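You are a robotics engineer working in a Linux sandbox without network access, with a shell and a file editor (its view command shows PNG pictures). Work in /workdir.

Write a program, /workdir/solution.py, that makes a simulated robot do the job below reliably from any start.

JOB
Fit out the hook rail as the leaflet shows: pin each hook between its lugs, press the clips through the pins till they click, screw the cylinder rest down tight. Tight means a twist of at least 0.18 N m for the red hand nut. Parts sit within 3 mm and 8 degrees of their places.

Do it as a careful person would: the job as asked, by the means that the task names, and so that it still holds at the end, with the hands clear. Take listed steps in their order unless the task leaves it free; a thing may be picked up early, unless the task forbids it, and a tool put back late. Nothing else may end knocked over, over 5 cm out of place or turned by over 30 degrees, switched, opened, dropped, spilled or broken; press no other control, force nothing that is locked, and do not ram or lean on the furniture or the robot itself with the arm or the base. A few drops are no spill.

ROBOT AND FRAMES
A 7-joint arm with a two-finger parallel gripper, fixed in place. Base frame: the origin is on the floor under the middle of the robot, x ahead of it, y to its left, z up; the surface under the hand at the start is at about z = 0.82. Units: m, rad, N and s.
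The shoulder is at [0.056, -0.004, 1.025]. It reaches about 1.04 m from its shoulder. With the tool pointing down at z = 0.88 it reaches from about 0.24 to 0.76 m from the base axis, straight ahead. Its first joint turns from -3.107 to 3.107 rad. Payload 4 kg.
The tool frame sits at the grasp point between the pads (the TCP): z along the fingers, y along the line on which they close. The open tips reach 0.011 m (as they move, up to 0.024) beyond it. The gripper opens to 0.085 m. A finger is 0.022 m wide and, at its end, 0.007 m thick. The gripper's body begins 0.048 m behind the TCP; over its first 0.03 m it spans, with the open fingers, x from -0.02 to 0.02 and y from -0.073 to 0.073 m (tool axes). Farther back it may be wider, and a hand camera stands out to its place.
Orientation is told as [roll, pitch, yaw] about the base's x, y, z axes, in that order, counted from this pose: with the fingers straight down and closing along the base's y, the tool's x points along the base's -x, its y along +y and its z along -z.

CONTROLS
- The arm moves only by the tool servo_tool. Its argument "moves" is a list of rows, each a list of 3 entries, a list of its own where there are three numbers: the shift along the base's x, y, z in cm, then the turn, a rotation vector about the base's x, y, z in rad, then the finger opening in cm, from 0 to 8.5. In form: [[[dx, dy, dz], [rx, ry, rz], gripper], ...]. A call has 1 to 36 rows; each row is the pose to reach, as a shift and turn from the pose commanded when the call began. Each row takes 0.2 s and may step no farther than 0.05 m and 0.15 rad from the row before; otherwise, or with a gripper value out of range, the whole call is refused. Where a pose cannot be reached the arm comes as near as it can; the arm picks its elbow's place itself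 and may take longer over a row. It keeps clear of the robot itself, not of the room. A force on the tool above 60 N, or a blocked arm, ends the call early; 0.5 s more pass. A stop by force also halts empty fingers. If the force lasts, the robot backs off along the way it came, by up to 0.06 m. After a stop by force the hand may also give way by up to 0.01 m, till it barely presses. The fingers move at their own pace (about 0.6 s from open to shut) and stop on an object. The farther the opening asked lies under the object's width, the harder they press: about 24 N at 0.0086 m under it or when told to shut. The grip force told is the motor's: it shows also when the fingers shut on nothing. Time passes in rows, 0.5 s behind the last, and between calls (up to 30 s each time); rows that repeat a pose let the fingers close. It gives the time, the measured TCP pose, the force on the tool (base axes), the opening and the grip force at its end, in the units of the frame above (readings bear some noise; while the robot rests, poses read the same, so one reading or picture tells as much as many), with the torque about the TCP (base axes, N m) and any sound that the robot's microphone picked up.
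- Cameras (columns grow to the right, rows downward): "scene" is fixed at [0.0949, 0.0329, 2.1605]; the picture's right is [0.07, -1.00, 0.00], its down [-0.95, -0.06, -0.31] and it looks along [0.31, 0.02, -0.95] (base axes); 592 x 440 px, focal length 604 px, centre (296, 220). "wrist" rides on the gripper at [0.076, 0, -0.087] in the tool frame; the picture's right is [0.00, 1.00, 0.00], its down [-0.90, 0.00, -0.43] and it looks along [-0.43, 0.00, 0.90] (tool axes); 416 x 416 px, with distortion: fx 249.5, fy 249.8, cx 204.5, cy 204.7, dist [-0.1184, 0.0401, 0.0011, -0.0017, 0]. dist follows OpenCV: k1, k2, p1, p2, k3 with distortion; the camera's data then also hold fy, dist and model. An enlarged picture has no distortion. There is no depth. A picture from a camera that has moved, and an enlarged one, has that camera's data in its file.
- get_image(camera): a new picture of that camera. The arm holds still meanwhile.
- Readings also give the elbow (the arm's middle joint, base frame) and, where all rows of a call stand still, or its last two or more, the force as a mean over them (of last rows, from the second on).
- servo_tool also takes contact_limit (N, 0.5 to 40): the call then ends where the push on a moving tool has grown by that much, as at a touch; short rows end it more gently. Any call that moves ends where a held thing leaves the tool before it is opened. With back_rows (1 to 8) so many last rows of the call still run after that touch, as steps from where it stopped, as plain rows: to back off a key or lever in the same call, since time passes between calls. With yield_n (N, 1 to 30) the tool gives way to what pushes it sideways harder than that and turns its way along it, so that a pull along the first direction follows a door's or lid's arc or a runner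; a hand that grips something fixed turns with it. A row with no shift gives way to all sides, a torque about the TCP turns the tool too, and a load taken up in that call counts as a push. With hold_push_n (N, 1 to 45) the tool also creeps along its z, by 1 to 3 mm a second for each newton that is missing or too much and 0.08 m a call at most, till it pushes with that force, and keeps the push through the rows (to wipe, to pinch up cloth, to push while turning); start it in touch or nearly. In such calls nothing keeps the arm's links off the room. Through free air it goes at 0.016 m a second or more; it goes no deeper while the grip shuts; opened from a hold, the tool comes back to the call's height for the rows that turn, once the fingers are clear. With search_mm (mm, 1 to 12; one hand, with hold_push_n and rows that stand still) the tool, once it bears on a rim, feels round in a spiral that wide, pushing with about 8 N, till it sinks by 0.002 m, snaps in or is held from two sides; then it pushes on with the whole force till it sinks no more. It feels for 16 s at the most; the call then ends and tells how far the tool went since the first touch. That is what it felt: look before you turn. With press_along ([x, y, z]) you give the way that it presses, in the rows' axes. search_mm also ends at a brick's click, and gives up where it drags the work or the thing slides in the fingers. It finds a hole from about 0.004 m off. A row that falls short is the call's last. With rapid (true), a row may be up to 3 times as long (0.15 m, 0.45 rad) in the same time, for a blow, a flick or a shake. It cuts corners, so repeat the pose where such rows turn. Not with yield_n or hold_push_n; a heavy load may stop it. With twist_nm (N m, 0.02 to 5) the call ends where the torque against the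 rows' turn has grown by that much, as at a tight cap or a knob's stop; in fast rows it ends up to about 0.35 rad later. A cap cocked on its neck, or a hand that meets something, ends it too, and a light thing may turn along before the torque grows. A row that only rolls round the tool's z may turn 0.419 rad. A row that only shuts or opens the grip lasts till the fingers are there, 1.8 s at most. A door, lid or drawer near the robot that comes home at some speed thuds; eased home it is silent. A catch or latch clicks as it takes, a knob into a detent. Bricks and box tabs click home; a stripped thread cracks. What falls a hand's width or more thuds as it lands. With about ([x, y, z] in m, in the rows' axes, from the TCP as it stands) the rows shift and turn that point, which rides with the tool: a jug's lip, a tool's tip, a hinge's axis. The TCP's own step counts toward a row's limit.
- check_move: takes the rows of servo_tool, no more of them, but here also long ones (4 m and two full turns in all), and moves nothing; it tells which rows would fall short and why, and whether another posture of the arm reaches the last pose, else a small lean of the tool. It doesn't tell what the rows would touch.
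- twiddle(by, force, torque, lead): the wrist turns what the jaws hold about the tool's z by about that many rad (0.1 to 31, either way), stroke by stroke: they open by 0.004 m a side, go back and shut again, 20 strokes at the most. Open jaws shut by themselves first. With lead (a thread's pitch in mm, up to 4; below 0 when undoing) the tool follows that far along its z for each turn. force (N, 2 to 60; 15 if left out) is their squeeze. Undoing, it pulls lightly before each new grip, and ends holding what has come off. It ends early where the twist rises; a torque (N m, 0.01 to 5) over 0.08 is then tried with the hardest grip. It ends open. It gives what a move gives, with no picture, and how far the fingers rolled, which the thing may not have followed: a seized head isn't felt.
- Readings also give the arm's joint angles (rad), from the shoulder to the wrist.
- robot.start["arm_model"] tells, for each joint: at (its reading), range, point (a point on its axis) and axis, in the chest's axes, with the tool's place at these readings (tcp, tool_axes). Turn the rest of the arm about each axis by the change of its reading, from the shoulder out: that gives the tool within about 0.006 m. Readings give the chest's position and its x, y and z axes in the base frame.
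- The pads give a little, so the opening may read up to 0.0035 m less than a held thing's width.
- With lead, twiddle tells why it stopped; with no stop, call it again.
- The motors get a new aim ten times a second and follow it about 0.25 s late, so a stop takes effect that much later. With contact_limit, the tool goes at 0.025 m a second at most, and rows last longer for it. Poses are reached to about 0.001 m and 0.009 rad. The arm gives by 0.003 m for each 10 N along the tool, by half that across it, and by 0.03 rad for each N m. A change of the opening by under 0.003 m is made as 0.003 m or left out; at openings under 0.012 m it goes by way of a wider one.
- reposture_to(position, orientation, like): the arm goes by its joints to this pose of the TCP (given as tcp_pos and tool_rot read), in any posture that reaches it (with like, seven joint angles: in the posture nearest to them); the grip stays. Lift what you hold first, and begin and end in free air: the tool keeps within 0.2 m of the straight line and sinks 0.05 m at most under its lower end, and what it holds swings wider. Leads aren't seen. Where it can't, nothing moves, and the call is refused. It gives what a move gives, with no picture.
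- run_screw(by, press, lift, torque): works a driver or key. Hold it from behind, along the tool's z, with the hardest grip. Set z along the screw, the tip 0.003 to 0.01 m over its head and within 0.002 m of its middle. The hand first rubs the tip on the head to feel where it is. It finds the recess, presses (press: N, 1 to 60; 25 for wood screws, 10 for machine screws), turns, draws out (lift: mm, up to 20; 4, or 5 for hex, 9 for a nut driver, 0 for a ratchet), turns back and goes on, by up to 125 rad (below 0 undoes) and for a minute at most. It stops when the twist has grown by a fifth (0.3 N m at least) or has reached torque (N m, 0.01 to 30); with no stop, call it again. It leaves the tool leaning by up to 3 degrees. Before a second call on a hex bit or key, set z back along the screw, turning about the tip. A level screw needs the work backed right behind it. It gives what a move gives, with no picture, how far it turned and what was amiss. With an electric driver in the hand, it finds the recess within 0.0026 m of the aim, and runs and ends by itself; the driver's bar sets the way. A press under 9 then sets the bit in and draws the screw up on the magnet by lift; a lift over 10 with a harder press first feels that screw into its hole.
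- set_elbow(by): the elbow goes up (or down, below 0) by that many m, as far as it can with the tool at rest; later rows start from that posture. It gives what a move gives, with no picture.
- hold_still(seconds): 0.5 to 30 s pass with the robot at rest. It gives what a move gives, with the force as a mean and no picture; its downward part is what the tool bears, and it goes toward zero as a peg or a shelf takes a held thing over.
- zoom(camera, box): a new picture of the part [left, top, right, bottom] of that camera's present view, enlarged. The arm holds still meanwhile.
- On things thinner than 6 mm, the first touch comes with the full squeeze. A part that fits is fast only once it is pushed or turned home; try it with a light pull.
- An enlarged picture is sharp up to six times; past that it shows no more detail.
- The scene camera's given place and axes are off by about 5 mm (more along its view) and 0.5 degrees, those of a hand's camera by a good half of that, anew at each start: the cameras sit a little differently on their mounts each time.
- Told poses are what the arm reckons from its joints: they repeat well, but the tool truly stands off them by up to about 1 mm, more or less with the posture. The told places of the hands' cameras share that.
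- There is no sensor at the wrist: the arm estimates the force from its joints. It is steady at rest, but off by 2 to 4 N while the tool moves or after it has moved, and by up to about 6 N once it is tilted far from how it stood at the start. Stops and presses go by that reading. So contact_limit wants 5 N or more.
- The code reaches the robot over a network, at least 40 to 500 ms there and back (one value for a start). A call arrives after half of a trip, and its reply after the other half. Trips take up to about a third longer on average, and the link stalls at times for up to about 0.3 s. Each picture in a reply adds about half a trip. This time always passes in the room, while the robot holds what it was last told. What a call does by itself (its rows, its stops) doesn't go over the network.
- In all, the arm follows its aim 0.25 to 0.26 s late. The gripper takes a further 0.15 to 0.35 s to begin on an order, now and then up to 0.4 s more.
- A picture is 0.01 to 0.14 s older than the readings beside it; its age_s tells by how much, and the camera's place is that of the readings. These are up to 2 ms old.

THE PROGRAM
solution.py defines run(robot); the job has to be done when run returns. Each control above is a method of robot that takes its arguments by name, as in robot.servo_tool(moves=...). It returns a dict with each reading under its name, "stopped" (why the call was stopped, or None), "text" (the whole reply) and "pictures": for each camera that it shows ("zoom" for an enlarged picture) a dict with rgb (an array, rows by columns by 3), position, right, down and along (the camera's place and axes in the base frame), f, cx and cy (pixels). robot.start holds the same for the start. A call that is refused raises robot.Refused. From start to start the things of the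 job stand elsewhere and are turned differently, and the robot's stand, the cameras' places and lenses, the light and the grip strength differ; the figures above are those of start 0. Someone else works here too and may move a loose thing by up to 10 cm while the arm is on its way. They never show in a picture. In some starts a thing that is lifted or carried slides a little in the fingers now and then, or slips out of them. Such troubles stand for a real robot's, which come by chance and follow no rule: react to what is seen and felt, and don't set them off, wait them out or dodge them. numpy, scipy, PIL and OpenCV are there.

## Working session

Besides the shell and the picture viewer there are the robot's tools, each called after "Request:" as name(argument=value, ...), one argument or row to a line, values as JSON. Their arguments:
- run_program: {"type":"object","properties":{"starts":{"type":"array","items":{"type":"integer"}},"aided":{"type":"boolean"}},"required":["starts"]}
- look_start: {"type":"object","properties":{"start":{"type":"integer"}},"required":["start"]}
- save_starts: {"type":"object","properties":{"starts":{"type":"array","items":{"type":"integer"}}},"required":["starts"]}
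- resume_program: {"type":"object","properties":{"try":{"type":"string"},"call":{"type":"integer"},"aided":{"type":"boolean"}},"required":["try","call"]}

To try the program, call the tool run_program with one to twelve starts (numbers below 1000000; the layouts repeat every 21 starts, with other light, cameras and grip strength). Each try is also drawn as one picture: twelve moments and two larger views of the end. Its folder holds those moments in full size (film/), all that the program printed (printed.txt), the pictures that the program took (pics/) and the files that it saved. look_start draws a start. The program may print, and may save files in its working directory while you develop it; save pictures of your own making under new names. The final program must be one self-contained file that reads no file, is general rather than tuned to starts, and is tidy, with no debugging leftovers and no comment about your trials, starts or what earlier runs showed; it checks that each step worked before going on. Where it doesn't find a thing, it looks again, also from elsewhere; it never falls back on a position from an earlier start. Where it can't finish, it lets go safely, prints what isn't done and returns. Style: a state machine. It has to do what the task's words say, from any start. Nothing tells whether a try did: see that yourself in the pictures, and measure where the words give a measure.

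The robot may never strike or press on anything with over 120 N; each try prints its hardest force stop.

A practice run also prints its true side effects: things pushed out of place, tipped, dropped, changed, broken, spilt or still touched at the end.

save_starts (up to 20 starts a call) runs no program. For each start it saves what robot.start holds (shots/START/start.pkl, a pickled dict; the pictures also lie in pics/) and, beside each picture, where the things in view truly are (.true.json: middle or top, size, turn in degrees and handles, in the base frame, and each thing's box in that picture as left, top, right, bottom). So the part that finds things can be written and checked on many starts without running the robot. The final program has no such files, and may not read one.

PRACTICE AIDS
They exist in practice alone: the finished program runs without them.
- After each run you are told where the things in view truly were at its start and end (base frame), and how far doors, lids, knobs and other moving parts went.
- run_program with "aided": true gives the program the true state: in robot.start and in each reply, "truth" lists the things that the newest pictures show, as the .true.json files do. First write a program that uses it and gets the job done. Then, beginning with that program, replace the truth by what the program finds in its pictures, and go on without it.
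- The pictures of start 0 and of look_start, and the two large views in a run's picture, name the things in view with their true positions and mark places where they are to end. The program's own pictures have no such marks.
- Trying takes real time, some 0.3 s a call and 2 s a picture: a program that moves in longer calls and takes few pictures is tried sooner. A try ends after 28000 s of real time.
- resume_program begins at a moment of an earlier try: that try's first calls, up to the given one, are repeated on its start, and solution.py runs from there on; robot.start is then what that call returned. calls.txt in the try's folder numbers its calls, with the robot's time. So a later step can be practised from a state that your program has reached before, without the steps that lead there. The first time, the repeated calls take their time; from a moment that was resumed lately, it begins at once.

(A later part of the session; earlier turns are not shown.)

```bash
cd /workdir; sed -n 420,760p dev/f_job.py
```

```text
        return short

    def see_hold(self):
        """Measures how the part sits in the fingers; it may have slid down, swung or rolled between the pads."""
        model, pads = self.part.shape.model, shift(*apply(self.hold, self.grasp.point))
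        view = self.view(apply(self.pose @ self.hold, model.centre), model.radius + 16 * MM)
        others = self.solids(self.pose[:3, 3], self.part)
        down = pads @ turn(Y * np.arctan2(-view.tool[2, 0], -view.tool[2, 2]))
        if self.part in self.clips and self.grasp.width < 3:    # seen edge on, it shows only its sideways errors
            moves = [(np.eye(4), spread(0.2, 0.7, 0.2, 2, 0.3, 2))]
        else:
            rolls = (0, -14, 14, -28, 28) if self.part in self.clips else (0,)
            moves = [(np.eye(4), spread(0.7, 0.7, 0.7, 2, 2, 1.5))]
            moves += [(mm(z=way) @ turn(Y * swing * DEG) @ turn(X * roll * DEG), spread(1.2, 0.7, 3, 4, 7, 2))
                      for way, swing, roll in product((1, 6, 11, 16, 21), (0, -18, 18), rolls)]
        holds = [(down @ move @ inv(down) @ self.hold, sigma) for move, sigma in moves]
        fits = [Fit([view], model, view.tool @ hold, covariance(sigma, inv(hold) @ down), others, 60) for hold, sigma in holds]

        def merit(fit):
            """The farther the part is to have slid, the better the picture has to bear it out."""
            slide = np.linalg.norm(apply(fit.pose, model.points) - apply(fits[0].pose, model.points), axis=1).mean()
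            return fit.quality - 0.007 * slide / MM + 0.03 * (fit is fits[0])

        fair = [fit for fit in fits if fit.count > 40 and fit.quality > (SEEN - 0.04 if fit is fits[0] else SEEN + 0.1)]
        if not fair:
            raise Trouble(f"the {self.part.name} was not made out in the fingers")
        self.hold = inv(view.tool) @ max(fair, key=merit).pose
        return view

    def see_seat(self, view):
        """Allows for the little by which the tool truly stands off its told pose, as the rail in the picture shows."""
        point = self.goal.pose[:3, 3]
        frame, sight = inv(self.rail.pose) @ shift(*point), unit(view.eye - point)
        fit = Fit([view], RAIL.model, self.rail.pose, covariance(spread(0.7, 0.7, 0.7, 0.15, 0.15, 0.15), frame),
                  self.solids(point, self.rail), 30)
        if fit.quality > 0.55:
            miss = (fit.pose @ frame)[:3, 3] - point
            self.hold = inv(self.pose) @ shift(*(sight * (miss @ sight) - miss)) @ self.pose @ self.hold

    def gripping(self):
        return self.opening > max(self.grasp.width - 4.5, self.order + 0.7) and self.reading["finger_force"] > 2

    def clicked(self):
        """Whether the clip was heard to go home, and not to come out again since."""
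        return max(self.heard.rfind("snap"), self.heard.rfind("click")) > self.heard.rfind("pop")

    def choose_goal(self, goals):
        """Takes the best of the goals for the part as it is held; tells whether any would do."""
        self.daring += 0.3
        best = self.best_goal(goals, self.hold, self.grasp.width)
        self.daring -= 0.3
        if best:
            _, self.goal, self.gap = best
        return bool(best)

    def let_go(self):
        """Opens the fingers a little and draws the hand back."""
        self.ease()
        if self.held:
            self.held.pose, self.held = self.pose @ self.hold, None
        self.back = self.pose @ mm(z=-BACK_OFF)
        self.grip(self.gap)
        self.move(self.back, 8 * MM)
        self.back = None

    def lower(self):
        """Lets go of the part on whatever is below it."""
        self.creep(shift(z=TABLE - self.pose[2, 3]) @ self.pose, 6, 3)
        self.let_go()

    # ------------------------------------------------------------ the states

    def survey(self):
        """Finds the rail, sets the camera right against it, and takes a first look at the loose things."""
        scene, base = View(self.robot.start["pictures"]["scene"]), self.kinematics.shoulder
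        middle = self.kinematics.bearing(scene.on_level(scene.size / 2, TABLE))
        self.rise()
        for bearing in middle + np.array([0, 25, -25, 50, -50]) * DEG:
            spot = np.r_[base[:2] + 0.54 * np.array([np.cos(bearing), np.sin(bearing)]), TABLE]
            self.reposture(looking_at(spot, bearing, 0, 0.5, 0))
            pads = self.see_pads()
            if self.see_rail(self.view(spot, 1)):
                break
        else:
            raise Trouble("the rail was not found")
        self.measure_rail(pads)
        for x, y, slant in [(0, -70, 0), (-290, -60, 0), (290, -60, 0), (150, -260, 0), (-150, -260, 0),
                            (-90, 0, -40), (90, 0, -40), (150, 100, 0), (-150, 100, 0)]:
            view = self.look_down_on(apply(self.rail.pose, np.array([x, y, 0]) * MM), slant * DEG)
            if view and not slant:
                self.review(view)
            if view:
                self.keep_picture(view)
        near, far = sorted(self.steps[1:5:3], key=lambda step: np.linalg.norm((self.rail.pose @ step.seat)[:2, 3]))
        if self.at_home(near.part) and not self.at_home(far.part):
            near.part.pose, far.part.pose = far.part.pose, near.part.pose
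        self.surveyed = True
        return self.choose

    def choose(self):
        """Takes up the first step of the leaflet that is not done."""
        self.step = next((step for step in self.steps if not step.part.fitted), None)
        return self.find if self.step else self.finish

    def find(self):
        self.locate(self.part, doubt=self.setbacks % 3 == 2)
        if self.part in self.clips and not self.at_home(self.part) and not self.engaged():
            self.measure_blocks()
        return self.judge

    def check(self):
        """Looks at the part where it was let go."""
        return self.judge if self.inspect(self.part) else self.find

    def judge(self):
        self.part.fitted = self.seated(self.step) and (self.step.fast or self.part not in [*self.clips, self.nut])
        if self.part.fitted:
            self.setbacks = 0
            return self.choose
        return self.pick if self.step.attempts < PATIENCE else self.finish

    def pick(self):
        part, seat, engaged = self.part, self.seat(self.step), self.engaged()
        if not self.plan():
            return self.drag
        self.grip(self.gap)
        self.travel(part.pose @ self.grasp.tool @ mm(z=-BACK_OFF))
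        if not self.still_there(part):
            raise Trouble(f"the {part.name} is no longer where it was")
        T, self.back = part.pose @ self.grasp.tool, self.pose
        self.aim(T @ mm(z=-BACK_OFF + 5), T[:3, 2], np.zeros(3), 0.55)
        if self.creep(T @ mm(z=-2 * self.grasp.pinch), 8, 3):
            raise Trouble(f"the fingers met something on their way to the {part.name}")
        if self.grasp.pinch:
            self.grip(self.grasp.width + 5)
            self.creep(mm(z=-5) @ T, 5, 0.7)
            self.glide([mm(z=-6) @ self.pose])
        self.grip(self.grasp.width - 3.5 if self.grasp.pinch else 0)
        if not self.gripping() or self.opening > self.grasp.width + 2.5:
            raise Trouble(f"the fingers did not close on the {part.name} as they should")
        self.held, self.hold, self.back = part, inv(self.pose) @ part.pose, None
        self.step.attempts, self.step.fast, self.setbacks = self.step.attempts + 1, False, 0
        self.ease()
        if self.straight_on:
            return self.tighten if part is self.nut else self.push_on
        self.heard = ""
        for T in [shift(*(seat.short(part.pose) - seat.run) * seat.way) @ self.pose] if engaged else self.way_up():
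            if self.creep(T, 15, 4):
                self.let_go()
                raise Trouble(f"the {part.name} is caught on something")
        return self.carry

    def drag(self):
        """Draws a part that cannot be grasped where it lies into the open, under the shut fingertips."""
        if self.engaged():
            raise Trouble(f"there is no way to take the {self.part.name} on")
        T, move = self.plan_drag()
        self.step.attempts, self.gap = self.step.attempts + 1, 0
        self.grip(0)
        self.travel(mm(z=4) @ T @ mm(z=-BACK_OFF))
        self.back = self.pose
        if self.creep(mm(z=4) @ T, 8, 3) or not self.creep(mm(z=-6) @ T, 6):
            raise Trouble(f"the {self.part.name} was not felt where it should be")
        self.glide([mm(z=-1.5) @ self.pose])
        start = self.pose
        self.creep(shift(*move) @ start, 12, 3)
        self.part.pose = self.pose @ inv(start) @ self.part.pose
        self.ease()
        self.glide([mm(z=8) @ self.pose])
        self.let_go()
        return self.check

    def carry(self):
        """Brings the part before its goal, and makes sure there how it is held."""
        self.see_hold()
        for _ in range(4):
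            if not self.choose_goal([g for g in self.goals if not g.snug or self.setbacks < 3]):
                raise Trouble(f"there is no way to set the {self.part.name} down as it is held")
            before = shift(z=8 * MM) @ self.goal.before(self.goal.run)
            self.travel(before @ inv(self.hold))
            view = self.see_hold()
            if np.linalg.norm(offset(before, self.pose @ self.hold) / spread(4, 4, 4, 6, 6, 6)) < 1 and self.choose_goal([self.goal]):
                if self.goal.snug:
                    self.see_seat(view)
                return self.set_down
        raise Trouble(f"the {self.part.name} keeps shifting in the fingers")

    def push_on(self):
        """Goes on with a part that was left on its way into its seat, and lets go of it where it ends."""
        self.goal = self.goals[0]
        self.creep(self.goal.before(self.goal.run) @ inv(self.hold), 10)
        if self.slide_in() < self.step.slack and self.part in self.clips:
            return self.press
        self.let_go()
        return self.check

    def set_down(self):
        """Lines the part up and slides it along the way into its goal."""
        goal = self.goal
        start, self.back = goal.before(goal.run) @ inv(self.hold), self.pose
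        if self.creep(start, 6, 4):
            raise Trouble(f"the {self.part.name} met something before its place")
        self.aim(start, goal.way, apply(self.hold, self.step.lead), 0.3)
        short = self.slide_in()
        if goal.snug and short > self.step.slack:
            self.ease()
            self.creep(start, 25, 3)
            raise Trouble(f"the {self.part.name} stuck {short / MM:.0f} mm before its seat")
        self.back = None
        if goal.final and self.part is self.nut:
            return self.tighten
        if goal.final and self.part in self.clips and slant_of(self.pose) < 33 * DEG:
            return self.press
        self.let_go()
        return self.check

    def press(self):
        """Presses the clip ever harder until it clicks, or slides too far in the fingers."""
        level = self.pose[2, 3]
        for _ in range(12):
            if self.clicked() or level - self.pose[2, 3] > 5 * MM or self.force[2] > 22:
                break
            depth = np.clip((11 - self.force[2]) * 0.8, 2, 8)
            if self.follow(between(self.pose, mm(z=-depth) @ self.pose, 2 * MM)):
                break
        self.let_go()
        self.step.fast = self.clicked()
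        return self.check if self.step.fast else self.bear_down

    def bear_down(self):
        """Presses a clip that slid in the fingers from above, with the fingertips astride its loop, toward the straight leg."""
        if not self.inspect(self.part):
            return self.find
        seat, self.gap = self.seat(self.step).pose, 17
        top = np.array([0, (4.2, 3, 5.4)[self.step.attempts // 2 % 3], 45.4])
        poses = [seat @ Grasp(top, self.gap, 0, 90 - 90 * way, 0, lean * way, -side * way, 0).tool
                 for way, (lean, side) in product((-1, 1), ((7, 3), (10, 5), (15, 6), (22, 7)))]
        options = [(self.effort(self.obstacles(), mm(z=-7) @ T, self.gap, mm(z=30) @ T), T) for T in poses]
        options = [(effort[0], T) for effort, T in options if effort]
        if not options or np.abs(offset(seat, self.part.pose) / spread(4, 4, 4, 12, 12, 20)).max() > 1:
            return self.judge
        T = min(options, key=lambda option: option[0])[1]
        over = shift(*(apply(self.part.pose, LOOP * MM) - apply(seat, top * MM))[:2]) @ T
        self.step.attempts += 1
        self.grip(self.gap)
        self.travel(mm(z=30) @ over)
        self.aim(mm(z=8) @ over, -Z, np.zeros(3), 0.4)
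        self.back = self.pose
        self.glide([mm(z=1) @ over])
        idle = self.force[2]
        for _ in range(14):
            miss = T[:3, 3] - self.pose[:3, 3]
            if self.clicked() or self.force[2] - idle > 24 or miss[2] > 6 * MM:
                break
            self.glide([shift(*miss[:2], -2 * MM) @ self.pose])
        self.let_go()
        self.step.fast = self.clicked()
        return self.check

    def tighten(self):
        """Takes the nut high on its knob, and runs it down its thread until the twist says that it is tight."""
        self.ease()
        self.nut.pose, self.held = self.pose @ self.hold, None
        self.grip(self.grasp.width + 9)
        start = placed(*self.seat(self.step).pose[:2, 3], self.nut.pose[2, 3] + 8 * MM, twist(self.pose @ DOWN)) @ DOWN
        self.glide([start @ mm(z=-reach_of_tips(self.grasp.width))])
        level = self.pose[2, 3]
        for _ in range(6):
            stopped = self.call("twiddle", by=12.5, force=20, torque=TIGHT, lead=1.25)
            self.order = self.opening
            if stopped:
                break
        self.nut.pose = shift(z=self.pose[2, 3] - level) @ self.nut.pose
        self.step.fast, self.gap = "torque asked for" in (stopped or ""), 42
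        self.let_go()
        return self.check

    def recover(self):
        """Gets the hand free after a trouble, and goes on from what it then holds."""
        dropped = self.held and not self.gripping()
        if dropped:
            self.held.pose, self.held = self.pose @ self.hold, None
            self.part.lose()
        if not self.held and self.order < self.gap:
            self.grip(self.gap)
        if self.back is not None:
            back, self.back = self.back, None
            self.move(back, 8 * MM)
        if self.held:
            return self.carry if self.setbacks < 5 and self.step.attempts < PATIENCE else self.put_aside
        if self.setbacks > 8 or self.step and self.step.attempts >= PATIENCE:
            return self.finish
        if dropped and np.linalg.norm(self.part.last_seen - self.seat(self.step).pose[:3, 3]) < 0.1:
            return self.look_back
        return self.choose if self.surveyed else self.survey

    def put_aside(self):
        """Lowers the part, just as it is held, on to a free spot of the table, or else on to what is below."""
        level = lowest(self.part.shape, self.pose @ self.hold)
        above = shift(*(self.free_spot()[:3, 3] - [*self.pose[:2, 3], level - 0.04])) @ self.pose
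        legs = self.route(above)
        if legs:
            self.travel(above, legs)
        self.lower()
        return self.look_back

    def look_back(self):
        """Makes sure that the part which this one goes into has not been knocked from its place."""
        if self.part not in [*self.hooks, self.rest]:
            before = self.steps[self.steps.index(self.step) - 1]
            before.part.fitted = self.inspect(before.part) and self.seated(before)
        return self.choose

    def finish(self):
        """Puts down what is still held, and takes the hand clear of the work."""
        if self.held:
            self.lower()
        if self.surveyed:
            self.look_down_on(self.rail.pose[:3, 3])
        return None


def run(robot):
    Job(robot).run()
```

```bash
cd /workdir; cat dev/c_arm.py; cat tmp/ed.py; cat tmp/t5.py
```

```text
# ---------------------------------------------------------------- the arm

DOWN = np.diag([-1.0, 1.0, -1.0, 1.0])
HIGH = 1.21
MAST = 85 * DEG    # the bearing from which on the elbow is hampered by the mast on the robot's stand


class Trouble(Exception):
    """A step did not work; the state machine looks again and retries."""


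class OutOfReach(Trouble):
    """The arm fell short of a pose, as when it has wound itself up."""


class Kinematics:
    """The arm as an upper arm, a forearm and a hand, with the elbow straight up."""

    def __init__(self, start):
        model = start["arm_model"]
        chain = np.array([model["point"][k] for k in (1, 3, 5)] + [model["tcp"]]) + start["chest position"]
        self.shoulder, self.limits = chain[0], np.array(model["range"])
        self.upper, self.fore, self.hand = np.linalg.norm(np.diff(chain, axis=0), axis=1)

    def bearing(self, point):
        return np.arctan2(point[1] - self.shoulder[1], point[0] - self.shoulder[0])

    def joints(self, T):
        wrist = T[:3, 3] - self.hand * T[:3, 2]
        span = np.linalg.norm(wrist - self.shoulder)
        elbow = np.arccos(np.clip((span ** 2 - self.upper ** 2 - self.fore ** 2) / (2 * self.upper * self.fore), -1, 1))
        shoulder = (np.arccos((wrist[2] - self.shoulder[2]) / span)
                    - np.arctan2(self.fore * np.sin(elbow), self.upper + self.fore * np.cos(elbow)))
        R = turn(-Y * (shoulder + elbow)) @ turn(-Z * self.bearing(wrist)) @ T
        return np.array([self.bearing(wrist), shoulder, 0, elbow, -np.arctan2(R[1, 2], R[0, 2]),
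                         np.arccos(np.clip(R[2, 2], -1, 1)), np.arctan2(R[2, 1], R[2, 0])])

    def strain(self, T):
        """0 for a pose that the arm takes with ease, 1 or more for one that it cannot be trusted to reach."""
        q = self.joints(T)
        spare = self.limits[:, 1] - np.abs(q)
        return max(0, (q[0] - MAST) / 0.6, (0.13 - q[1]) / 0.1, (0.8 - q[3]) / 0.45, (0.25 - spare[3]) / 0.2, abs(q[4]) - 0.8,
                   (0.5 - q[5]) / 0.2, (0.3 - spare[5]) / 0.2, min(0.3 - spare[6], 0.3) * 2)


def twist(T):
    """The part of a rotation that is about the vertical."""
    return np.arctan2(T[1, 0] - T[0, 1], T[0, 0] + T[1, 1])


def wrap(angle):
    return (angle + np.pi) % (2 * np.pi) - np.pi


def between(A, B, step=0.045, turn_step=0.12, extra_turn=0.0):
    """Poses from A (left out) to B; the turn about the vertical is the short one, plus extra_turn."""
    spin = twist(B @ inv(A)) + extra_turn
    lean = rotvec(turn(-Z * spin) @ B @ inv(A))
    way = B[:3, 3] - A[:3, 3]
    n = int(np.ceil(max(np.linalg.norm(way) / step, np.hypot(spin, np.linalg.norm(lean)) / turn_step, 1e-6)))
    poses = []
    for t in np.arange(1, n + 1) / n:
        poses.append(turn(Z * spin * t) @ turn(lean * t) @ A)
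        poses[-1][:3, 3] = A[:3, 3] + way * t
    return poses


def looking_at(point, side, lean, distance, aside=10 * DEG):
    """The tool pose from which the camera sees a point from a distance.

    side is the compass direction from the tool to its camera, lean the angle of the sight line from straight
    down toward the fingers' side, aside the angle by which the point lies off the picture's middle, away from them.
    """
    T = turn(Z * (side + np.pi)) @ turn(Y * (25.5 * DEG - lean - aside)) @ DOWN
    sight = apply(turn(Z * (side + np.pi)) @ turn(-Y * lean), -Z)
    return shift(*(point - distance * sight - apply(T, CAMERA[:3, 3]))) @ T


class Arm:
    """Moves and pictures. Tool poses are kept in the frame of the wrist camera's readings."""

    def __init__(self, robot):
        self.robot, self.reading = robot, robot.start
        self.lens = robot.start["pictures"]["wrist"]
        self.bias, self.mount = np.zeros(3), np.eye(4)
        self.order = 85.0
        self.heard, self.owed = "", np.zeros(3)
        self.kinematics = Kinematics(robot.start)

    @property
    def pose(self):
        T = shift(*(self.reading["tcp_pos"] + self.bias))
        T[:3, :3] = Rotation.from_euler("xyz", self.reading["tool_rot"]).as_matrix()
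        return T @ DOWN

    @property
    def opening(self):
        return self.reading["opening"] / MM

    @property
    def force(self):
        return np.array(self.reading.get("mean force", self.reading["force"]))

    def call(self, name, **arguments):
        try:
            self.reading = getattr(self.robot, name)(**arguments)
        except self.robot.Refused as refusal:
            raise Trouble(f"{name} was refused: {refusal}") from None
        self.heard += str(self.reading.get("heard", ""))
        stopped = self.reading["stopped"] or next((key for key in self.reading if "out of reach" in key), None)
        return stopped and stopped.split(";")[0]

    def extra_turn(self, *path):
        """The whole turns to add to the short way along a path from here, so that the wrist stays within its range."""
        poses = [path[0]] + [T for A, B in zip(path, path[1:]) for T in between(A, B, 0.2, 0.5)]
        rolls = np.unwrap([self.reading["joint angles"][6]] + [self.kinematics.joints(T)[6] for T in poses])
        return 0.0 if abs(rolls[-1]) < np.pi + 0.15 else -2 * np.pi * np.sign(rolls[-1])

    def follow(self, poses, **options):
        """Runs along the poses and comes to rest; returns why the arm stopped early, if it did."""
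        for _ in range(len(poses) // 10 + 6):
            now = self.pose
            poses = between(now, poses[0], 0.049, 0.14) + poses[1:]
            turned = np.cumsum([np.linalg.norm(rotvec(a @ inv(b))) for a, b in zip(poses, [now] + poses)])
            n = min(34, int((turned < 2).sum()))
            batch, poses = poses[:n], poses[n:]
            rows = [[((T[:3, 3] - now[:3, 3]) * 100).tolist(), rotvec(T @ inv(now)).tolist(), self.order / 10]
                    for T in batch + batch[-1:] * (0 if poses else 2)]
            stopped = self.call("servo_tool", moves=rows, **options)
            self.owed = np.zeros(3) if stopped else self.owed + batch[-1][:3, 3] - self.pose[:3, 3]
            if stopped or not poses:
                return stopped
        return "out of reach"

    def glide(self, poses):
        stopped = self.follow(poses)
        if stopped:
            raise Trouble(f"the arm stopped ({stopped})")

    def ease(self):
        """Takes back most of the way that the arm was told to go but could not, so that it barely presses."""
        if np.linalg.norm(self.owed) > 2.5 * MM:
            self.follow([shift(*(-0.8 * self.owed)) @ self.pose])

    def move(self, goal, step=0.045, then=None):
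        """A straight move that has to arrive; given the pose that comes `then`, it may turn the long way round."""
        for turns in (self.extra_turn(self.pose, goal, then) if then is not None else 0.0, 0.0):
            stopped = self.follow(between(self.pose, goal, step, extra_turn=turns))
            error = offset(self.pose, goal)
            if stopped or np.linalg.norm(error[:3]) > 15 * MM:
                break
            if np.linalg.norm(error[:3]) < 4 * MM and np.linalg.norm(error[3:]) < 3 * DEG:
                self.owed = np.zeros(3)
                return
        if stopped and "out of reach" not in stopped and "near the robot" not in stopped:
            raise Trouble(f"the arm stopped ({stopped})")
        raise OutOfReach("the arm fell short")

    def aim(self, goal, way, point, tolerance):
        """Lines a point of the tool up with its place at the goal, across the way that it will go next.

        The arm ignores steps under a millimetre, so each correction is made with a short run-up.
        """
        way = unit(way)
        for _ in range(5):
            miss = apply(goal, point) - apply(self.pose, point)
            if np.linalg.norm(np.cross(miss, way)) < tolerance * MM and np.linalg.norm(offset(self.pose, goal)[3:]) < 0.8 * DEG:
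                return
            target = self.pose @ nudge(offset(self.pose, goal) * 0.85)
            self.glide([shift(*(-3 * MM * way)) @ target, target])

    def grip(self, opening):
        """Opens or shuts the fingers; on opening them, the arm gives up the way that it still owed."""
        self.order, self.owed = float(np.clip(opening, 0, 85)), self.owed * (opening < self.opening)
        self.call("servo_tool", moves=[[[0, 0, 0], [0, 0, 0], self.order / 10]] * 4)

    def view(self, point, half):
        """An enlarged wrist picture of a point with `half` metres around it."""
        q = apply(inv(self.pose @ CAMERA @ self.mount), point)
        lens = self.lens
        size = np.array(lens["rgb"].shape[1::-1])
        slope = q[:2] / max(q[2], 0.02)
        k1, k2 = lens.get("dist", (0, 0))[:2]
        r2 = min(slope @ slope, 1.0)
        centre = slope * (1 + k1 * r2 + k2 * r2 ** 2) * lens["f"] + (lens["cx"], lens["cy"])
        reach = np.clip(half / max(q[2], 0.02) * lens["f"], size.min() / 12, size.min() / 2 - 0.1)
        centre = np.clip(centre, reach + 0.05, size - reach - 0.05)
        reply = self.robot.zoom(camera="wrist", box=np.r_[centre - reach, centre + reach].tolist())
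        view = View(reply["pictures"]["zoom"], self.mount)
        view.tool, view.target = view.told @ inv(CAMERA), point
        view.occluders = [(hand_shape(round(self.opening)).model, view.tool)]
        self.bias = view.tool[:3, 3] - self.reading["tcp_pos"]
        return view

    def reposture(self, goal):
        """Goes to a pose high above the table by the joints, into the plain elbow-up posture."""
        like = self.kinematics.joints(goal)
        angles = Rotation.from_matrix((goal @ DOWN)[:3, :3]).as_euler("xyz")
        self.call("reposture_to", position=(goal[:3, 3] - self.bias).tolist(), orientation=angles.tolist(), like=like.tolist())
        self.call("hold_still", seconds=0.5)

    def rise(self):
        """Goes up above everything, and round to the front if it is near the mast; returns the plain pose at that place."""
        here, bearing = self.pose, self.kinematics.bearing(self.pose[:3, 3])
        front, level = min(bearing, MAST - 40 * DEG), np.clip(here[2, 3], HIGH - 0.15, HIGH)
        x, y = 0.51 * np.cos(front), 0.51 * np.sin(front)

        def make_for(goal):
            for _ in range(4):
                if "near the robot" not in (self.follow(between(self.pose, goal)) or ""):
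                    break

        make_for(shift(z=level - here[2, 3]) @ here)
        make_for(placed(x, y, level, twist(here @ DOWN) + front - bearing) @ DOWN)
        make_for(shift(*((x, y, HIGH) - self.pose[:3, 3])) @ self.pose)
        if self.pose[2, 3] < HIGH - 0.09:
            raise Trouble("the arm cannot rise")
        return placed(x, y, HIGH, front + np.pi) @ DOWN

    def unwind(self):
        """Takes up the plain posture again."""
        self.reposture(self.rise())
def sub(f,*pairs):
    f='/workdir/dev/'+f; s=open(f).read()
    for a,b in zip(pairs[::2],pairs[1::2]):
        assert s.count(a)==1,(f,a,s.count(a))
        s=s.replace(a,b)
    open(f,'w').write(s)
def cut(f,a,b,new):
    f='/workdir/dev/'+f; s=open(f).read(); assert s.count(a)==1,(a,s.count(a)); i=s.index(a); j=s.index(b,i) if b else len(s); open(f,'w').write(s[:i]+new+s[j:])
exec(open('/workdir/tmp/off.py').read())
seen=pickle.load(open('/workdir/tmp/clipcases.pkl','rb')); rng=np.random.default_rng(int(sys.argv[1]))
for key in sorted(seen)[int(sys.argv[1])%2::2]:
    j=load(*seen[key]); p=j.part; sp0=j.free_spot()
    for fc in (90,-90):
        p.pose=sp0@turn(Z*rng.uniform(0,7))@lying(CLIP,fc)@mm(0,-7,-24); out=[]; t=time.time()
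        for k in range(7):
            if not j.plan(): out.append('X'); break
            g=j.best_goal(j.goals,inv(j.grasp.tool),j.grasp.width)[1]
            out.append(f"{j.grasp.width}@{slant_of(p.pose@j.grasp.tool)/DEG:.0f}>{g.cost:.0f}@{slant_of(g.pose@j.grasp.tool)/DEG:.0f}{'!' if j.daring else ''}"+(str((apply(inv(j.rail.pose),g.pose[:3,3])*1000).round().astype(int)) if g.cost%5 else ''))
            if g.final: break
            if g.cost in (25,45): p.pose=placed(*apply(g.pose,CLIP.model.centre)[:2],TABLE,rng.uniform(0,7))@lying(CLIP,-90 if g.cost==25 else 90)@mm(0,-7,-24); continue
            if g.snug: p.pose=g.pose; continue
            p.pose=mm(*rng.normal(size=2)*1.2,-2)@g.pose@turn(X*rng.normal()*3*DEG)
        print(key,' | '.join(out),round(time.time()-t),'s',flush=True)
```

```bash
cd /workdir; cat dev/e_place.py
```

```text
# ---------------------------------------------------------------- the workplace

FLAT = spread(4, 4, 1, 0.2, 0.2, 3)
SEEN = 0.42
OVERVIEW = 0.17


def angle_between(a, b):
    return np.arccos(np.clip(unit(a) @ unit(b), -1, 1))


class Workplace(Arm):
    """The arm together with what it knows of the table: where things are, and how to get about among them."""

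    def __init__(self, robot):
        super().__init__(robot)
        flip = turn(Z * np.pi)
        self.rail, self.leaflet = Thing("hook rail", RAIL, STEEL), Thing("leaflet", LEAFLET, PAPER)
        self.blocks = [Thing("hook block", HOOK_BLOCK, WOOD), Thing("pin block", PIN_BLOCK, WOOD)]
        pockets = [mm(x, 0, 20.6) @ way for x in POCKETS for way in (np.eye(4), flip)]
        cradles = [mm(x, 0, 22.8) @ turn(Z * way * DEG) @ mm(-20.4) for x in CRADLES for way in (90, -90)]
        slots = [mm(55, y, 7.9) @ way @ mm(y=-3) for y in SLOTS for way in (np.eye(4), flip)]
        sides = [turn(Y * pitch * DEG) for pitch in (90, -90)]
        self.hooks = [Thing(name, shape, None, [lying(shape, pitch) for pitch in (0, 90, -90)], [[np.eye(4)], sides], self.blocks[0], pockets)
                      for name, shape in (("cylinder hook", CYLINDER_HOOK), ("hose hook", HOSE_HOOK))]
        flat, on_head = lying(PIN, 2.5), lying(PIN, -90)
        self.pins = [Thing(f"{side} pin", PIN, None, [flat, on_head], [[flat], [on_head]], self.blocks[1], cradles)
                     for side in ("left", "right")]
        self.clips = [Thing(f"{side} clip", CLIP, GOLD, [lying(CLIP, 90), lying(CLIP, -90)], [[], sides[1:], [], sides[:1]], self.blocks[1], slots)
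                      for side in ("left", "right")]
        self.rest = Thing("cylinder rest", REST, STEEL, rests=[[np.eye(4)], [turn(X * 90 * DEG)]])
        self.nut = Thing("hand nut", NUT, RED, [lying(NUT, roll=roll) for roll in (0, 90, 63, 180)],
                         [[np.eye(4)], [turn(X * 90 * DEG) @ turn(Z * a * DEG) for a in range(0, 360, 60)]])
        self.loose = [*self.blocks, self.rest, self.nut, *self.hooks, *self.clips, *self.pins]
        self.held, self.hold, self.album = None, None, []

    def around(self, *but):
        return [t for t in [self.rail, self.leaflet, *self.loose] if t.pose is not None and t is not self.held and t not in but]

    def solids(self, point, *but):
        """What may hide a point from the camera."""
        near = [t for t in self.around(self.leaflet, *but) if np.linalg.norm(t.centre - point) < t.shape.model.radius + 0.1]
        carried = [(self.held.shape.model, self.pose @ self.hold)] if self.held not in (None, *but) else []
        return [(t.shape.model, t.pose) for t in near] + carried

    # ------------------------------------------------------------ getting about

    def room(self, obstacles, T, floor=None):
        """How far the hand, and what it holds, keep from everything at a tool pose."""
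        room = obstacles.clearance(hand_shape(round(self.opening)), T, floor)
        return min(room, obstacles.clearance(self.held.shape, T @ self.hold, floor)) if self.held else room

    def route(self, goal):
        """Legs to a pose: straight, or else up, across and down; None if there is no way.

        Long legs pass above the height of all loose things, since someone may have moved them. A leg is a pose
        and whether the wrist may turn the long way round to it.
        """
        start, obstacles = self.pose, Obstacles(self.around())
        leave, arrive = (min(self.room(obstacles, T) - 1 * MM, 6 * MM) for T in (start, goal))
        most = max(1, self.kinematics.strain(start) + 0.1, self.kinematics.strain(goal) + 0.1)
        tops = [apply(t.pose, t.shape.model.points)[:, 2].max() if t.pose is not None else TABLE + t.shape.model.radius * 2
                for t in self.loose if not t.fitted and t is not self.held and t not in self.blocks]
        floor = min(max([TABLE + 25 * MM, *tops]), TABLE + 0.1)

        def free(A, B, margin, floor=None, turning=False):
            poses = between(A, B, 12 * MM, 0.08, self.extra_turn(A, B, goal) if turning else 0.0)
            return (all(self.kinematics.strain(T) < most for T in poses[::3])
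                    and all(self.room(obstacles, T, floor) > margin for T in poses))

        def gate(T, level, margin, wide):
            """A pose in the open, at a level or above, from which the way to T is free."""
            ways = self.kinematics.bearing(T[:3, 3]) + np.array([180, 135, -135, 90, -90, 45, -45, 0]) * DEG
            for distance, way in [(0, 0), *product((0.02, 0.045, 0.08, 0.13), ways)]:
                P = shift(distance * np.cos(way), distance * np.sin(way), max(level - T[2, 3], 0)) @ T
                if self.kinematics.strain(P) < most and self.room(obstacles, P, floor) > wide + 1 * MM and free(P, T, margin):
                    return P
            return None

        def upright(T, radius):
            return shift(*(unit(T[:3, 3] * (1, 1, 0)) * radius + Z * T[2, 3])) @ turn(Z * twist(T @ DOWN)) @ DOWN

        near = np.linalg.norm(offset(start, goal) / spread(60, 60, 60, 30, 30, 30)) < 1 and not self.extra_turn(start, goal)
        if free(start, goal, min(leave, arrive)) if near else free(start, goal, 12 * MM, floor, True):
            return [(goal, not near)]
        for wide, level in product((12 * MM, 5 * MM), min(start[2, 3], goal[2, 3]) + np.arange(0.02, 0.36, 0.025)):
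            A = gate(start, level, leave, wide)
            B = None if A is None else gate(goal, level, arrive, wide)
            if B is None:
                continue
            for across in [[(B, True)]] + [[(upright(A, r), False), (upright(B, r), True), (B, False)] for r in (0.54, 0.62, 0.47)]:
                if all(free(P, Q, wide, floor, turning) for (P, _), (Q, turning) in zip([(A, False)] + across, across)):
                    return [(A, False), *across, (goal, False)]
        return None

    def take(self, legs):
        if legs is None:
            raise Trouble("there is no free way for the hand")
        for k, (T, turning) in enumerate(legs, 1):
            if abs(self.reading["joint angles"][2]) > 0.9:
                self.call("set_elbow", by=0.4)
            if np.linalg.norm(offset(self.pose, T) / spread(1.5, 1.5, 1.5, 1, 1, 1)) > 1 or (turning and len(legs) > 1):
                self.move(T, 0.03 if k == len(legs) > 1 else 0.045, legs[-1][0] if turning else None)

    def travel(self, goal, legs=None):
        """Goes to a pose; where the arm falls short, it tries once more from the plain posture."""
        try:
            self.take(legs or self.route(goal))
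        except OutOfReach:
            self.unwind()
            self.take(self.route(goal))

    def stand_at(self, poses):
        """Goes with open fingers to the first of the poses that is free and within reach; tells if there was one."""
        obstacles = Obstacles(self.around())
        fine = (T for T in poses if self.kinematics.strain(T) < 1 and abs(self.kinematics.joints(T)[6]) < 2.9
                and obstacles.clearance(hand_shape(85), T) > 12 * MM)
        for T in islice(fine, 6):
            legs = self.route(T)
            if legs is None:
                continue
            try:
                self.travel(T, legs)
            except OutOfReach:
                continue
            if self.order < 85:
                self.grip(85)
            return True
        return False

    def look_down_on(self, point, slant=0.0):
        """A picture of the table round a point, from high above."""
        point = np.r_[point[:2], TABLE]
        if self.stand_at(looking_at(point, self.kinematics.bearing(point) + side * DEG, slant + lean * DEG, distance)
                         for lean in (0, -12, 12, -24, 24) for side in (0, 60, -60) for distance in (0.42, 0.36, 0.31)):
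            return self.view(point, OVERVIEW)
        return None

    def look_at(self, points, side, lean, half, thing, distance=0.21, unlike=()):
        """A close picture of points of a thing, from about the given side and lean and unlike other views; or None."""
        centre = (points.min(0) + points.max(0)) / 2
        solids = self.solids(centre, thing)

        def sight(side, lean):
            return np.array([np.cos(side) * np.sin(lean), np.sin(side) * np.sin(lean), np.cos(lean)])

        options = []
        for s in side + np.arange(12) * 30 * DEG:
            for slope in np.array([0, 25, 45]) * DEG:
                eye = centre + sight(s, slope) * distance
                hidden = np.any([m.hides(apply(inv(T), eye), apply(inv(T), points)) for m, T in solids] + [0 * points[:, 0]], 0)
                cost = 2 * hidden.mean() + angle_between(sight(s, slope), sight(side, lean)) + 0.1 * abs(wrap(s - side))
                cost += 2 * any(angle_between(eye - centre, v.eye - centre) < 35 * DEG for v in unlike)
                for farther in (0, 0.06):
                    T = looking_at(centre, s, slope, distance + farther)
                    options.append((cost + 4 * farther + 0.6 * self.kinematics.strain(T), T))
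        return self.view(centre, half) if self.stand_at(T for _, T in sorted(options, key=lambda option: option[0])) else None

    # ------------------------------------------------------------ the rail, and the camera on its mount

    def see_pads(self):
        """Finds roughly how the camera sits on its mount, from the pads of the open fingers."""
        self.grip(85)
        views = [self.view(apply(self.pose, np.array([2, side * 45.5, -6]) * MM), 24 * MM) for side in (-1, 1)]
        for view in views:
            view.occluders = []
        fit = Fit(views, OPEN_PADS, views[0].tool, covariance(spread(3, 3, 3, 0.4, 0.4, 0.4), CAMERA), starts=300)
        if fit.quality < SEEN:
            raise Trouble("the fingers were not made out in the picture")
        self.mount = inv(CAMERA) @ inv(fit.pose) @ views[0].pose
        return fit

    def see_rail(self, view):
        """Looks for the rail, with its front to the robot, and for the leaflet behind it."""
        for _, guess in search(view, RAIL.model, np.eye(4), STEEL, covered(view, []), 4):
            if guess[:2, 1] @ guess[:2, 3] > 0:
                fit = max((Fit([view], RAIL.model, guess @ mm(x), spread(12, 4, 1, 0.1, 0.1, 1.5), starts=60)
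                           for x in range(-60, 61, 20)), key=lambda f: f.quality)
                if fit.quality > 0.55:
                    self.rail.pose = fit.pose
                    break
        else:
            return False
        for _, guess in search(view, LEAFLET.model, np.eye(4), PAPER, covered(view, [(RAIL.model, self.rail.pose)])):
            if guess[:2, 1] @ self.rail.pose[:2, 1] > 0.8:
                fit = Fit([view], LEAFLET.model, guess, spread(20, 8, 1, 0.3, 0.1, 2.5))
                if fit.quality > 0.55:
                    self.leaflet.pose = fit.pose
                    return True
        return False

    def measure_rail(self, pads):
        """Looks at the rail from all round, and solves for its pose together with the camera's mount."""
        sightings = []
        for x, side, lean, distance, half in [(0, 90, 0, 0.36, 0.18), (-1, 180, 45, 0.2, 0.06), (-1, 60, 0, 0.2, 0.06),
                                              (1, 120, 25, 0.2, 0.06), (1, 0, 45, 0.2, 0.06), (0, -60, 45, 0.22, 0.07)]:
            spot = apply(self.rail.pose, np.array([[x * LUG_CENTRE, 0, PIN_LEVEL]]) * MM)
            view = self.look_at(spot, heading(self.rail.pose) + side * DEG, lean * DEG, half, self.rail, distance)
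            frame = inv(self.rail.pose) @ shift(*spot[0])
            fit = view and Fit([view], RAIL.model, self.rail.pose, covariance(spread(2, 2, 2.5, 0.6, 0.6, 0.6), frame))
            if fit and fit.quality > SEEN:
                sightings.append((view, fit))
        if len(sightings) < 4:
            raise Trouble("the rail was not made out from close by")
        slack = covariance(spread(0.2, 0.2, 0.2, 0.02, 0.02, 0.02))

        def misfit(d):
            mount, rail = self.mount @ nudge(d[:6]), self.rail.pose @ nudge(d[6:])
            pairs = [(fit, inv(view.pose) @ fit.pose, inv(view.told @ mount) @ rail) for view, fit in sightings]
            pairs.append((pads, inv(CAMERA @ self.mount), inv(CAMERA @ mount)))
            return np.concatenate([np.linalg.solve(np.linalg.cholesky(fit.covariance + slack), offset(seen, due))
                                   for fit, seen, due in pairs])

        d = least_squares(misfit, np.zeros(12), x_scale=MM, loss="soft_l1", f_scale=2).x
        self.mount, self.rail.pose = self.mount @ nudge(d[:6]), self.rail.pose @ nudge(d[6:])

    # ------------------------------------------------------------ the loose things

    def review(self, view, wanted=None):
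        """Checks the loose things in a picture from above, and looks in it for those that are missing."""
        for thing in self.loose:
            if thing.fitted:
                continue
            if thing.pose is not None and self.gone(view, thing):
                for other in self.loose:
                    if other.holder is thing and not other.fitted and self.at_home(other):
                        other.lose()
                thing.lose()
            if thing.pose is None:
                thing.pose = self.spot(view, thing, thing is wanted)

    def at_home(self, thing):
        return thing.pose is not None and thing.holder is not None and thing.holder.pose is not None and any(
            np.linalg.norm(offset(thing.holder.pose @ home, thing.pose)[:3]) < 6 * MM for home in thing.homes)

    def gone(self, view, thing):
        """Whether the picture shows the place of a thing, and the thing is not there."""
        points = apply(thing.pose, thing.shape.model.points)
        if self.at_home(thing) or view.inside(view.project(points), 8).mean() < 0.7:
            return False
        fit = Fit([view], thing.shape.model, thing.pose, FLAT / 3, self.solids(thing.centre, thing), 10, 1)
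        return fit.count > 15 and fit.quality < (0.3 if thing.shape is PIN else SEEN)

    def spot(self, view, thing, thorough):
        """Where a picture from above seems to show a thing, if anywhere."""
        model, holder, rod = thing.shape.model, thing.holder, thing.shape is PIN
        homes = [holder.pose @ home for home in thing.homes] if holder and holder.pose is not None else []
        rivals = [t.centre for t in self.around(thing) if t.shape is thing.shape or (thing in self.hooks and t in self.hooks)]

        def new(T):
            centre = apply(T, model.centre)
            return (all(np.linalg.norm(centre - c) > (12 * MM if rod else 25 * MM) for c in rivals)
                    and all(np.linalg.norm(offset(miss, T) / spread(8, 8, 12, 60, 60, 60)) > 1 for miss in thing.misses)
                    and view.inside(view.project(centre), 10) and 0.25 < np.linalg.norm(centre[:2]) < 1)

        def settled(T):
            """A pose at the table's level, moved into a home or on to a block's base if the sight line meets one."""
            ray = unit(apply(T, model.centre) - view.eye)
            blocks = Obstacles([block for block in self.blocks if block.pose is not None])
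            raised = shift(*(ray / ray[2] * min(blocks.first_hit(view.eye, ray)[2] - TABLE, BLOCK_BASE * MM))) @ T
            return next((H for H in homes if np.linalg.norm(offset(H, T) / spread(9, 9, 40, 30, 30, 15)) < 1), raised)

        def best(guesses, sigma, least):
            fits = [(score, Fit([view], model, T, sigma, self.solids(T[:3, 3], thing), 30, 2)) for score, T in guesses if new(T)]
            fits = [(fit.quality + score / 2, fit.pose) for score, fit in fits if fit.quality > least]
            return max(fits, key=lambda pair: pair[0])[1] if fits else None

        pose = best([(0, T) for T in homes], FLAT / 3, 0.56 if rod else 0)
        if pose is None and (thorough or rod or not holder):
            hidden = covered(view, [(t.shape.model, t.pose) for t in self.around(*self.blocks, thing)])
            found = [g for lie in thing.lies for g in search(view, model, lie, thing.finish, hidden, 4)]
            found = [(score, settled(T)) for score, T in found if score > (0.55 if thorough else 0.72)]
            pose = best(found, FLAT, SEEN if thorough or not rod else 0.5)
        return pose

    def stations(self):
        """Points over which the camera covers the table round the rail."""
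        spots = [(0, -70), (-290, -60), (290, -60), (0, -270), (-290, -270), (290, -270), (330, 170), (-330, 170),
                 (-540, -100), (540, -100)]
        return [apply(self.rail.pose, np.array([x, y, 0]) * MM) for x, y in spots]

    def inspect(self, thing):
        """Measures a thing from two sides, starting from where it is thought to be; tells whether it was there."""
        model, views = thing.shape.model, []
        first = heading(thing.pose) + np.pi
        second = min((first + k * np.pi / 2 for k in (-1, 1)), key=lambda s: abs(wrap(s - self.kinematics.bearing(thing.centre))))
        for side, lean, least in ((first, 45 * DEG, SEEN - 0.05), (second, 25 * DEG, SEEN)):
            points = apply(thing.pose, model.points[np.linspace(0, len(model.points) - 1, 30).astype(int)])
            views.append(self.look_at(points, side, lean, model.radius + 9 * MM, thing, unlike=views))
            if views[-1] is None or (thing in self.hooks and self.tell_hooks_apart(thing, views) is not thing):
                return False
            if not self.refit(thing, views, spread(3, 3, 4, 3, 4, 4), least):
                return False
        return True

    def measure_blocks(self):
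        for block in self.blocks:
            view = block.pose is not None and self.look_down_on(block.centre)
            if view and not self.refit(block, [view], FLAT):
                self.review(view)

    def tell_hooks_apart(self, thing, views):
        """Which hook is at the place of one, since they look alike from above; puts a mix-up right."""
        others, sigma = self.solids(thing.centre, *self.hooks), spread(3, 3, 4, 3, 4, 4)
        fits = [(Fit(views, hook.shape.model, thing.pose @ turn(way), covariance(sigma, shift(*hook.shape.model.centre)), others), hook)
                for hook in self.hooks if hook is thing or not hook.fitted for way in (0 * Z, np.pi * Z)]
        fit, hook = max(fits, key=lambda pair: pair[0].quality)
        if fit.quality < 0.55:
            return None
        thing.pose = hook.pose
        hook.pose = fit.pose
        return hook

    def refit(self, thing, views, sigma, least=SEEN):
        """Fits a thing anew to the views; a pin may be rolled any way round, unless its flat is on the rail's key."""
        model, others = thing.shape.model, self.solids(thing.centre, thing)
        middle = shift(*(model.centre * (X if thing.shape is PIN else 1)))
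        fit = Fit(views, model, thing.pose, covariance(sigma, middle), others)
        x, y, z = apply(inv(self.rail.pose), fit.pose[:3, 3]) / MM
        if thing.shape is PIN and sigma[3] > 2 * DEG and not (abs(x) < 122 and np.hypot(y, z - PIN_LEVEL) < 3):
            rolls = [Fit(views, model, fit.pose @ turn(X * roll * DEG), covariance(spread(1.5, 1.5, 2, 10, 3, 2), middle), others, 40, 2)
                     for roll in range(0, 360, 30)]
            fit = Fit(views, model, max(rolls, key=lambda f: f.quality).pose, covariance(spread(1, 1, 1, 6, 2, 2), middle), others)
        if fit.quality > least:
            thing.pose = fit.pose
        return fit.quality > least

    def still_there(self, thing):
        """A last look before a grasp; tells whether the thing is where it was, and sets its pose right."""
        model = thing.shape.model
        view = self.view(thing.centre, model.radius + 9 * MM)
        if not self.refit(thing, [view], spread(0.5, 0.5, 0.4, 0.7, 0.7, 0.7)):
            return False
        level = inv(thing.pose) @ shift(*thing.centre)
        here, moved_ = (Fit([view], model, thing.pose, covariance(sigma, level), self.solids(thing.centre, thing))
                        for sigma in (spread(0.3, 0.3, 0.3, 0.3, 0.3, 0.3), spread(6, 6, 0.3, 0.3, 0.3, 8)))
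        return moved_.quality < here.quality + 0.1

    def discern(self, thing, point):
        """Looks at a point from three sides for a thing in any attitude; tells whether it is there."""
        thing.pose, model, views = None, thing.shape.model, []
        probe = point + np.array([Z, X, -X, Y, -Y]) * 10 * MM
        for side, lean in ((0, 0), (70, 45), (-70, 45)):
            side = self.kinematics.bearing(point) + np.pi + side * DEG
            views.append(self.look_at(probe, side, lean * DEG, 1.5 * model.radius + 20 * MM, thing, 0.23, views))
            if views[-1] is None:
                return False
            explain(views[-1], self.solids(point))
        thing.pose = self.best_attitude(thing, views, point)
        return thing.pose is not None

    def best_attitude(self, thing, views, point):
        model, others = thing.shape.model, self.solids(point)
        step = model.radius / MM / 14
        wide, narrow = (covariance(spread(*[step * k] * 3, *[7 * k] * 3), shift(*model.centre)) for k in (1, 0.4))

        def merit(fit):
            return (fit.quality - 0.3) * fit.count

        guesses = attitudes(views, model, point)
        guesses += attitudes(views, model, apply(guesses[0], model.centre))
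        fits = [Fit(views, model, T, wide, others, 30, 2) for T in guesses]
        fits = [Fit(views, model, fit.pose, narrow, others) for fit in sorted(fits, key=merit)[-8:]]
        fits = [fit for fit in fits if fit.quality > SEEN + 0.05 and lowest(thing.shape, fit.pose) > TABLE - 5 * MM]
        return max(fits, key=merit).pose if fits else None

    def keep_picture(self, view):
        """Keeps a picture from above, with what was where, to tell later what has changed in it."""
        self.album.append((self.pose, view, {thing: thing.pose for thing in self.loose}))

    def changes(self, page, thing):
        """Takes a kept picture anew, and lists the points where something unknown of the thing's size has come."""
        pose, earlier, then = page
        if not self.stand_at([pose]):
            return []
        view = self.view(earlier.target, OVERVIEW)
        self.review(view)
        moved_ = [(t.shape.model, T) for t in self.loose for T in (then[t], t.pose) if T is not None and t is not thing
                  and (then[t] is None or t.pose is None or np.linalg.norm(offset(then[t], t.pose) / spread(5, 5, 5, 9, 9, 9)) > 1)]
        hidden = cv2.dilate(covered(view, moved_).astype(np.uint8), np.ones((7, 7), np.uint8)) > 0
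        obstacles = Obstacles(self.around(thing))
        return [obstacles.first_hit(view.eye, view.ray(pixel)) - view.ray(pixel) * 10 * MM
                for _, pixel in new_edges(view, earlier, hidden, thing.shape.model.radius)]

    def confirm(self, thing, doubt=False):
        """Whether a thing is where it is thought to be, lying that way or (the only test in doubt) any way."""
        centre = thing.centre
        if not doubt and self.inspect(thing):
            return True
        if thing.pose is not None and np.linalg.norm(thing.centre - centre) > 25 * MM and self.inspect(thing):
            return True
        return self.discern(thing, centre) and self.inspect(thing)

    def locate(self, thing, doubt):
        """Finds a thing for certain: where it was, else where something has changed, else anywhere on the table."""
        if thing.pose is not None:
            view = self.look_down_on(thing.centre)
            if view:
                self.review(view)
            if thing.pose is not None and self.confirm(thing, doubt):
                return
        thing.lose()
        near, tried = self.rail.centre if thing.last_seen is None else thing.last_seen, []
        pages = [] if thing.last_seen is None else self.album
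        for page in sorted(pages, key=lambda page: np.linalg.norm(page[1].target - near)):
            for point in sorted(self.changes(page, thing), key=lambda point: np.linalg.norm(point - near)):
                if all(np.linalg.norm(point - p) > 20 * MM for p in tried):
                    tried.append(point)
                    if self.discern(thing, point) and self.inspect(thing):
                        return
        thing.misses = []
        for spot in sorted(self.stations(), key=lambda spot: np.linalg.norm(spot - near)):
            for _ in range(2):
                thing.lose()
                view = self.look_down_on(spot)
                if view:
                    self.review(view, thing)
                if thing.pose is None:
                    break
                thing.misses.append(thing.pose)
                if self.confirm(thing, doubt):
                    return
        thing.lose()
        thing.last_seen = near
        raise Trouble(f"the {thing.name} was not found")
```

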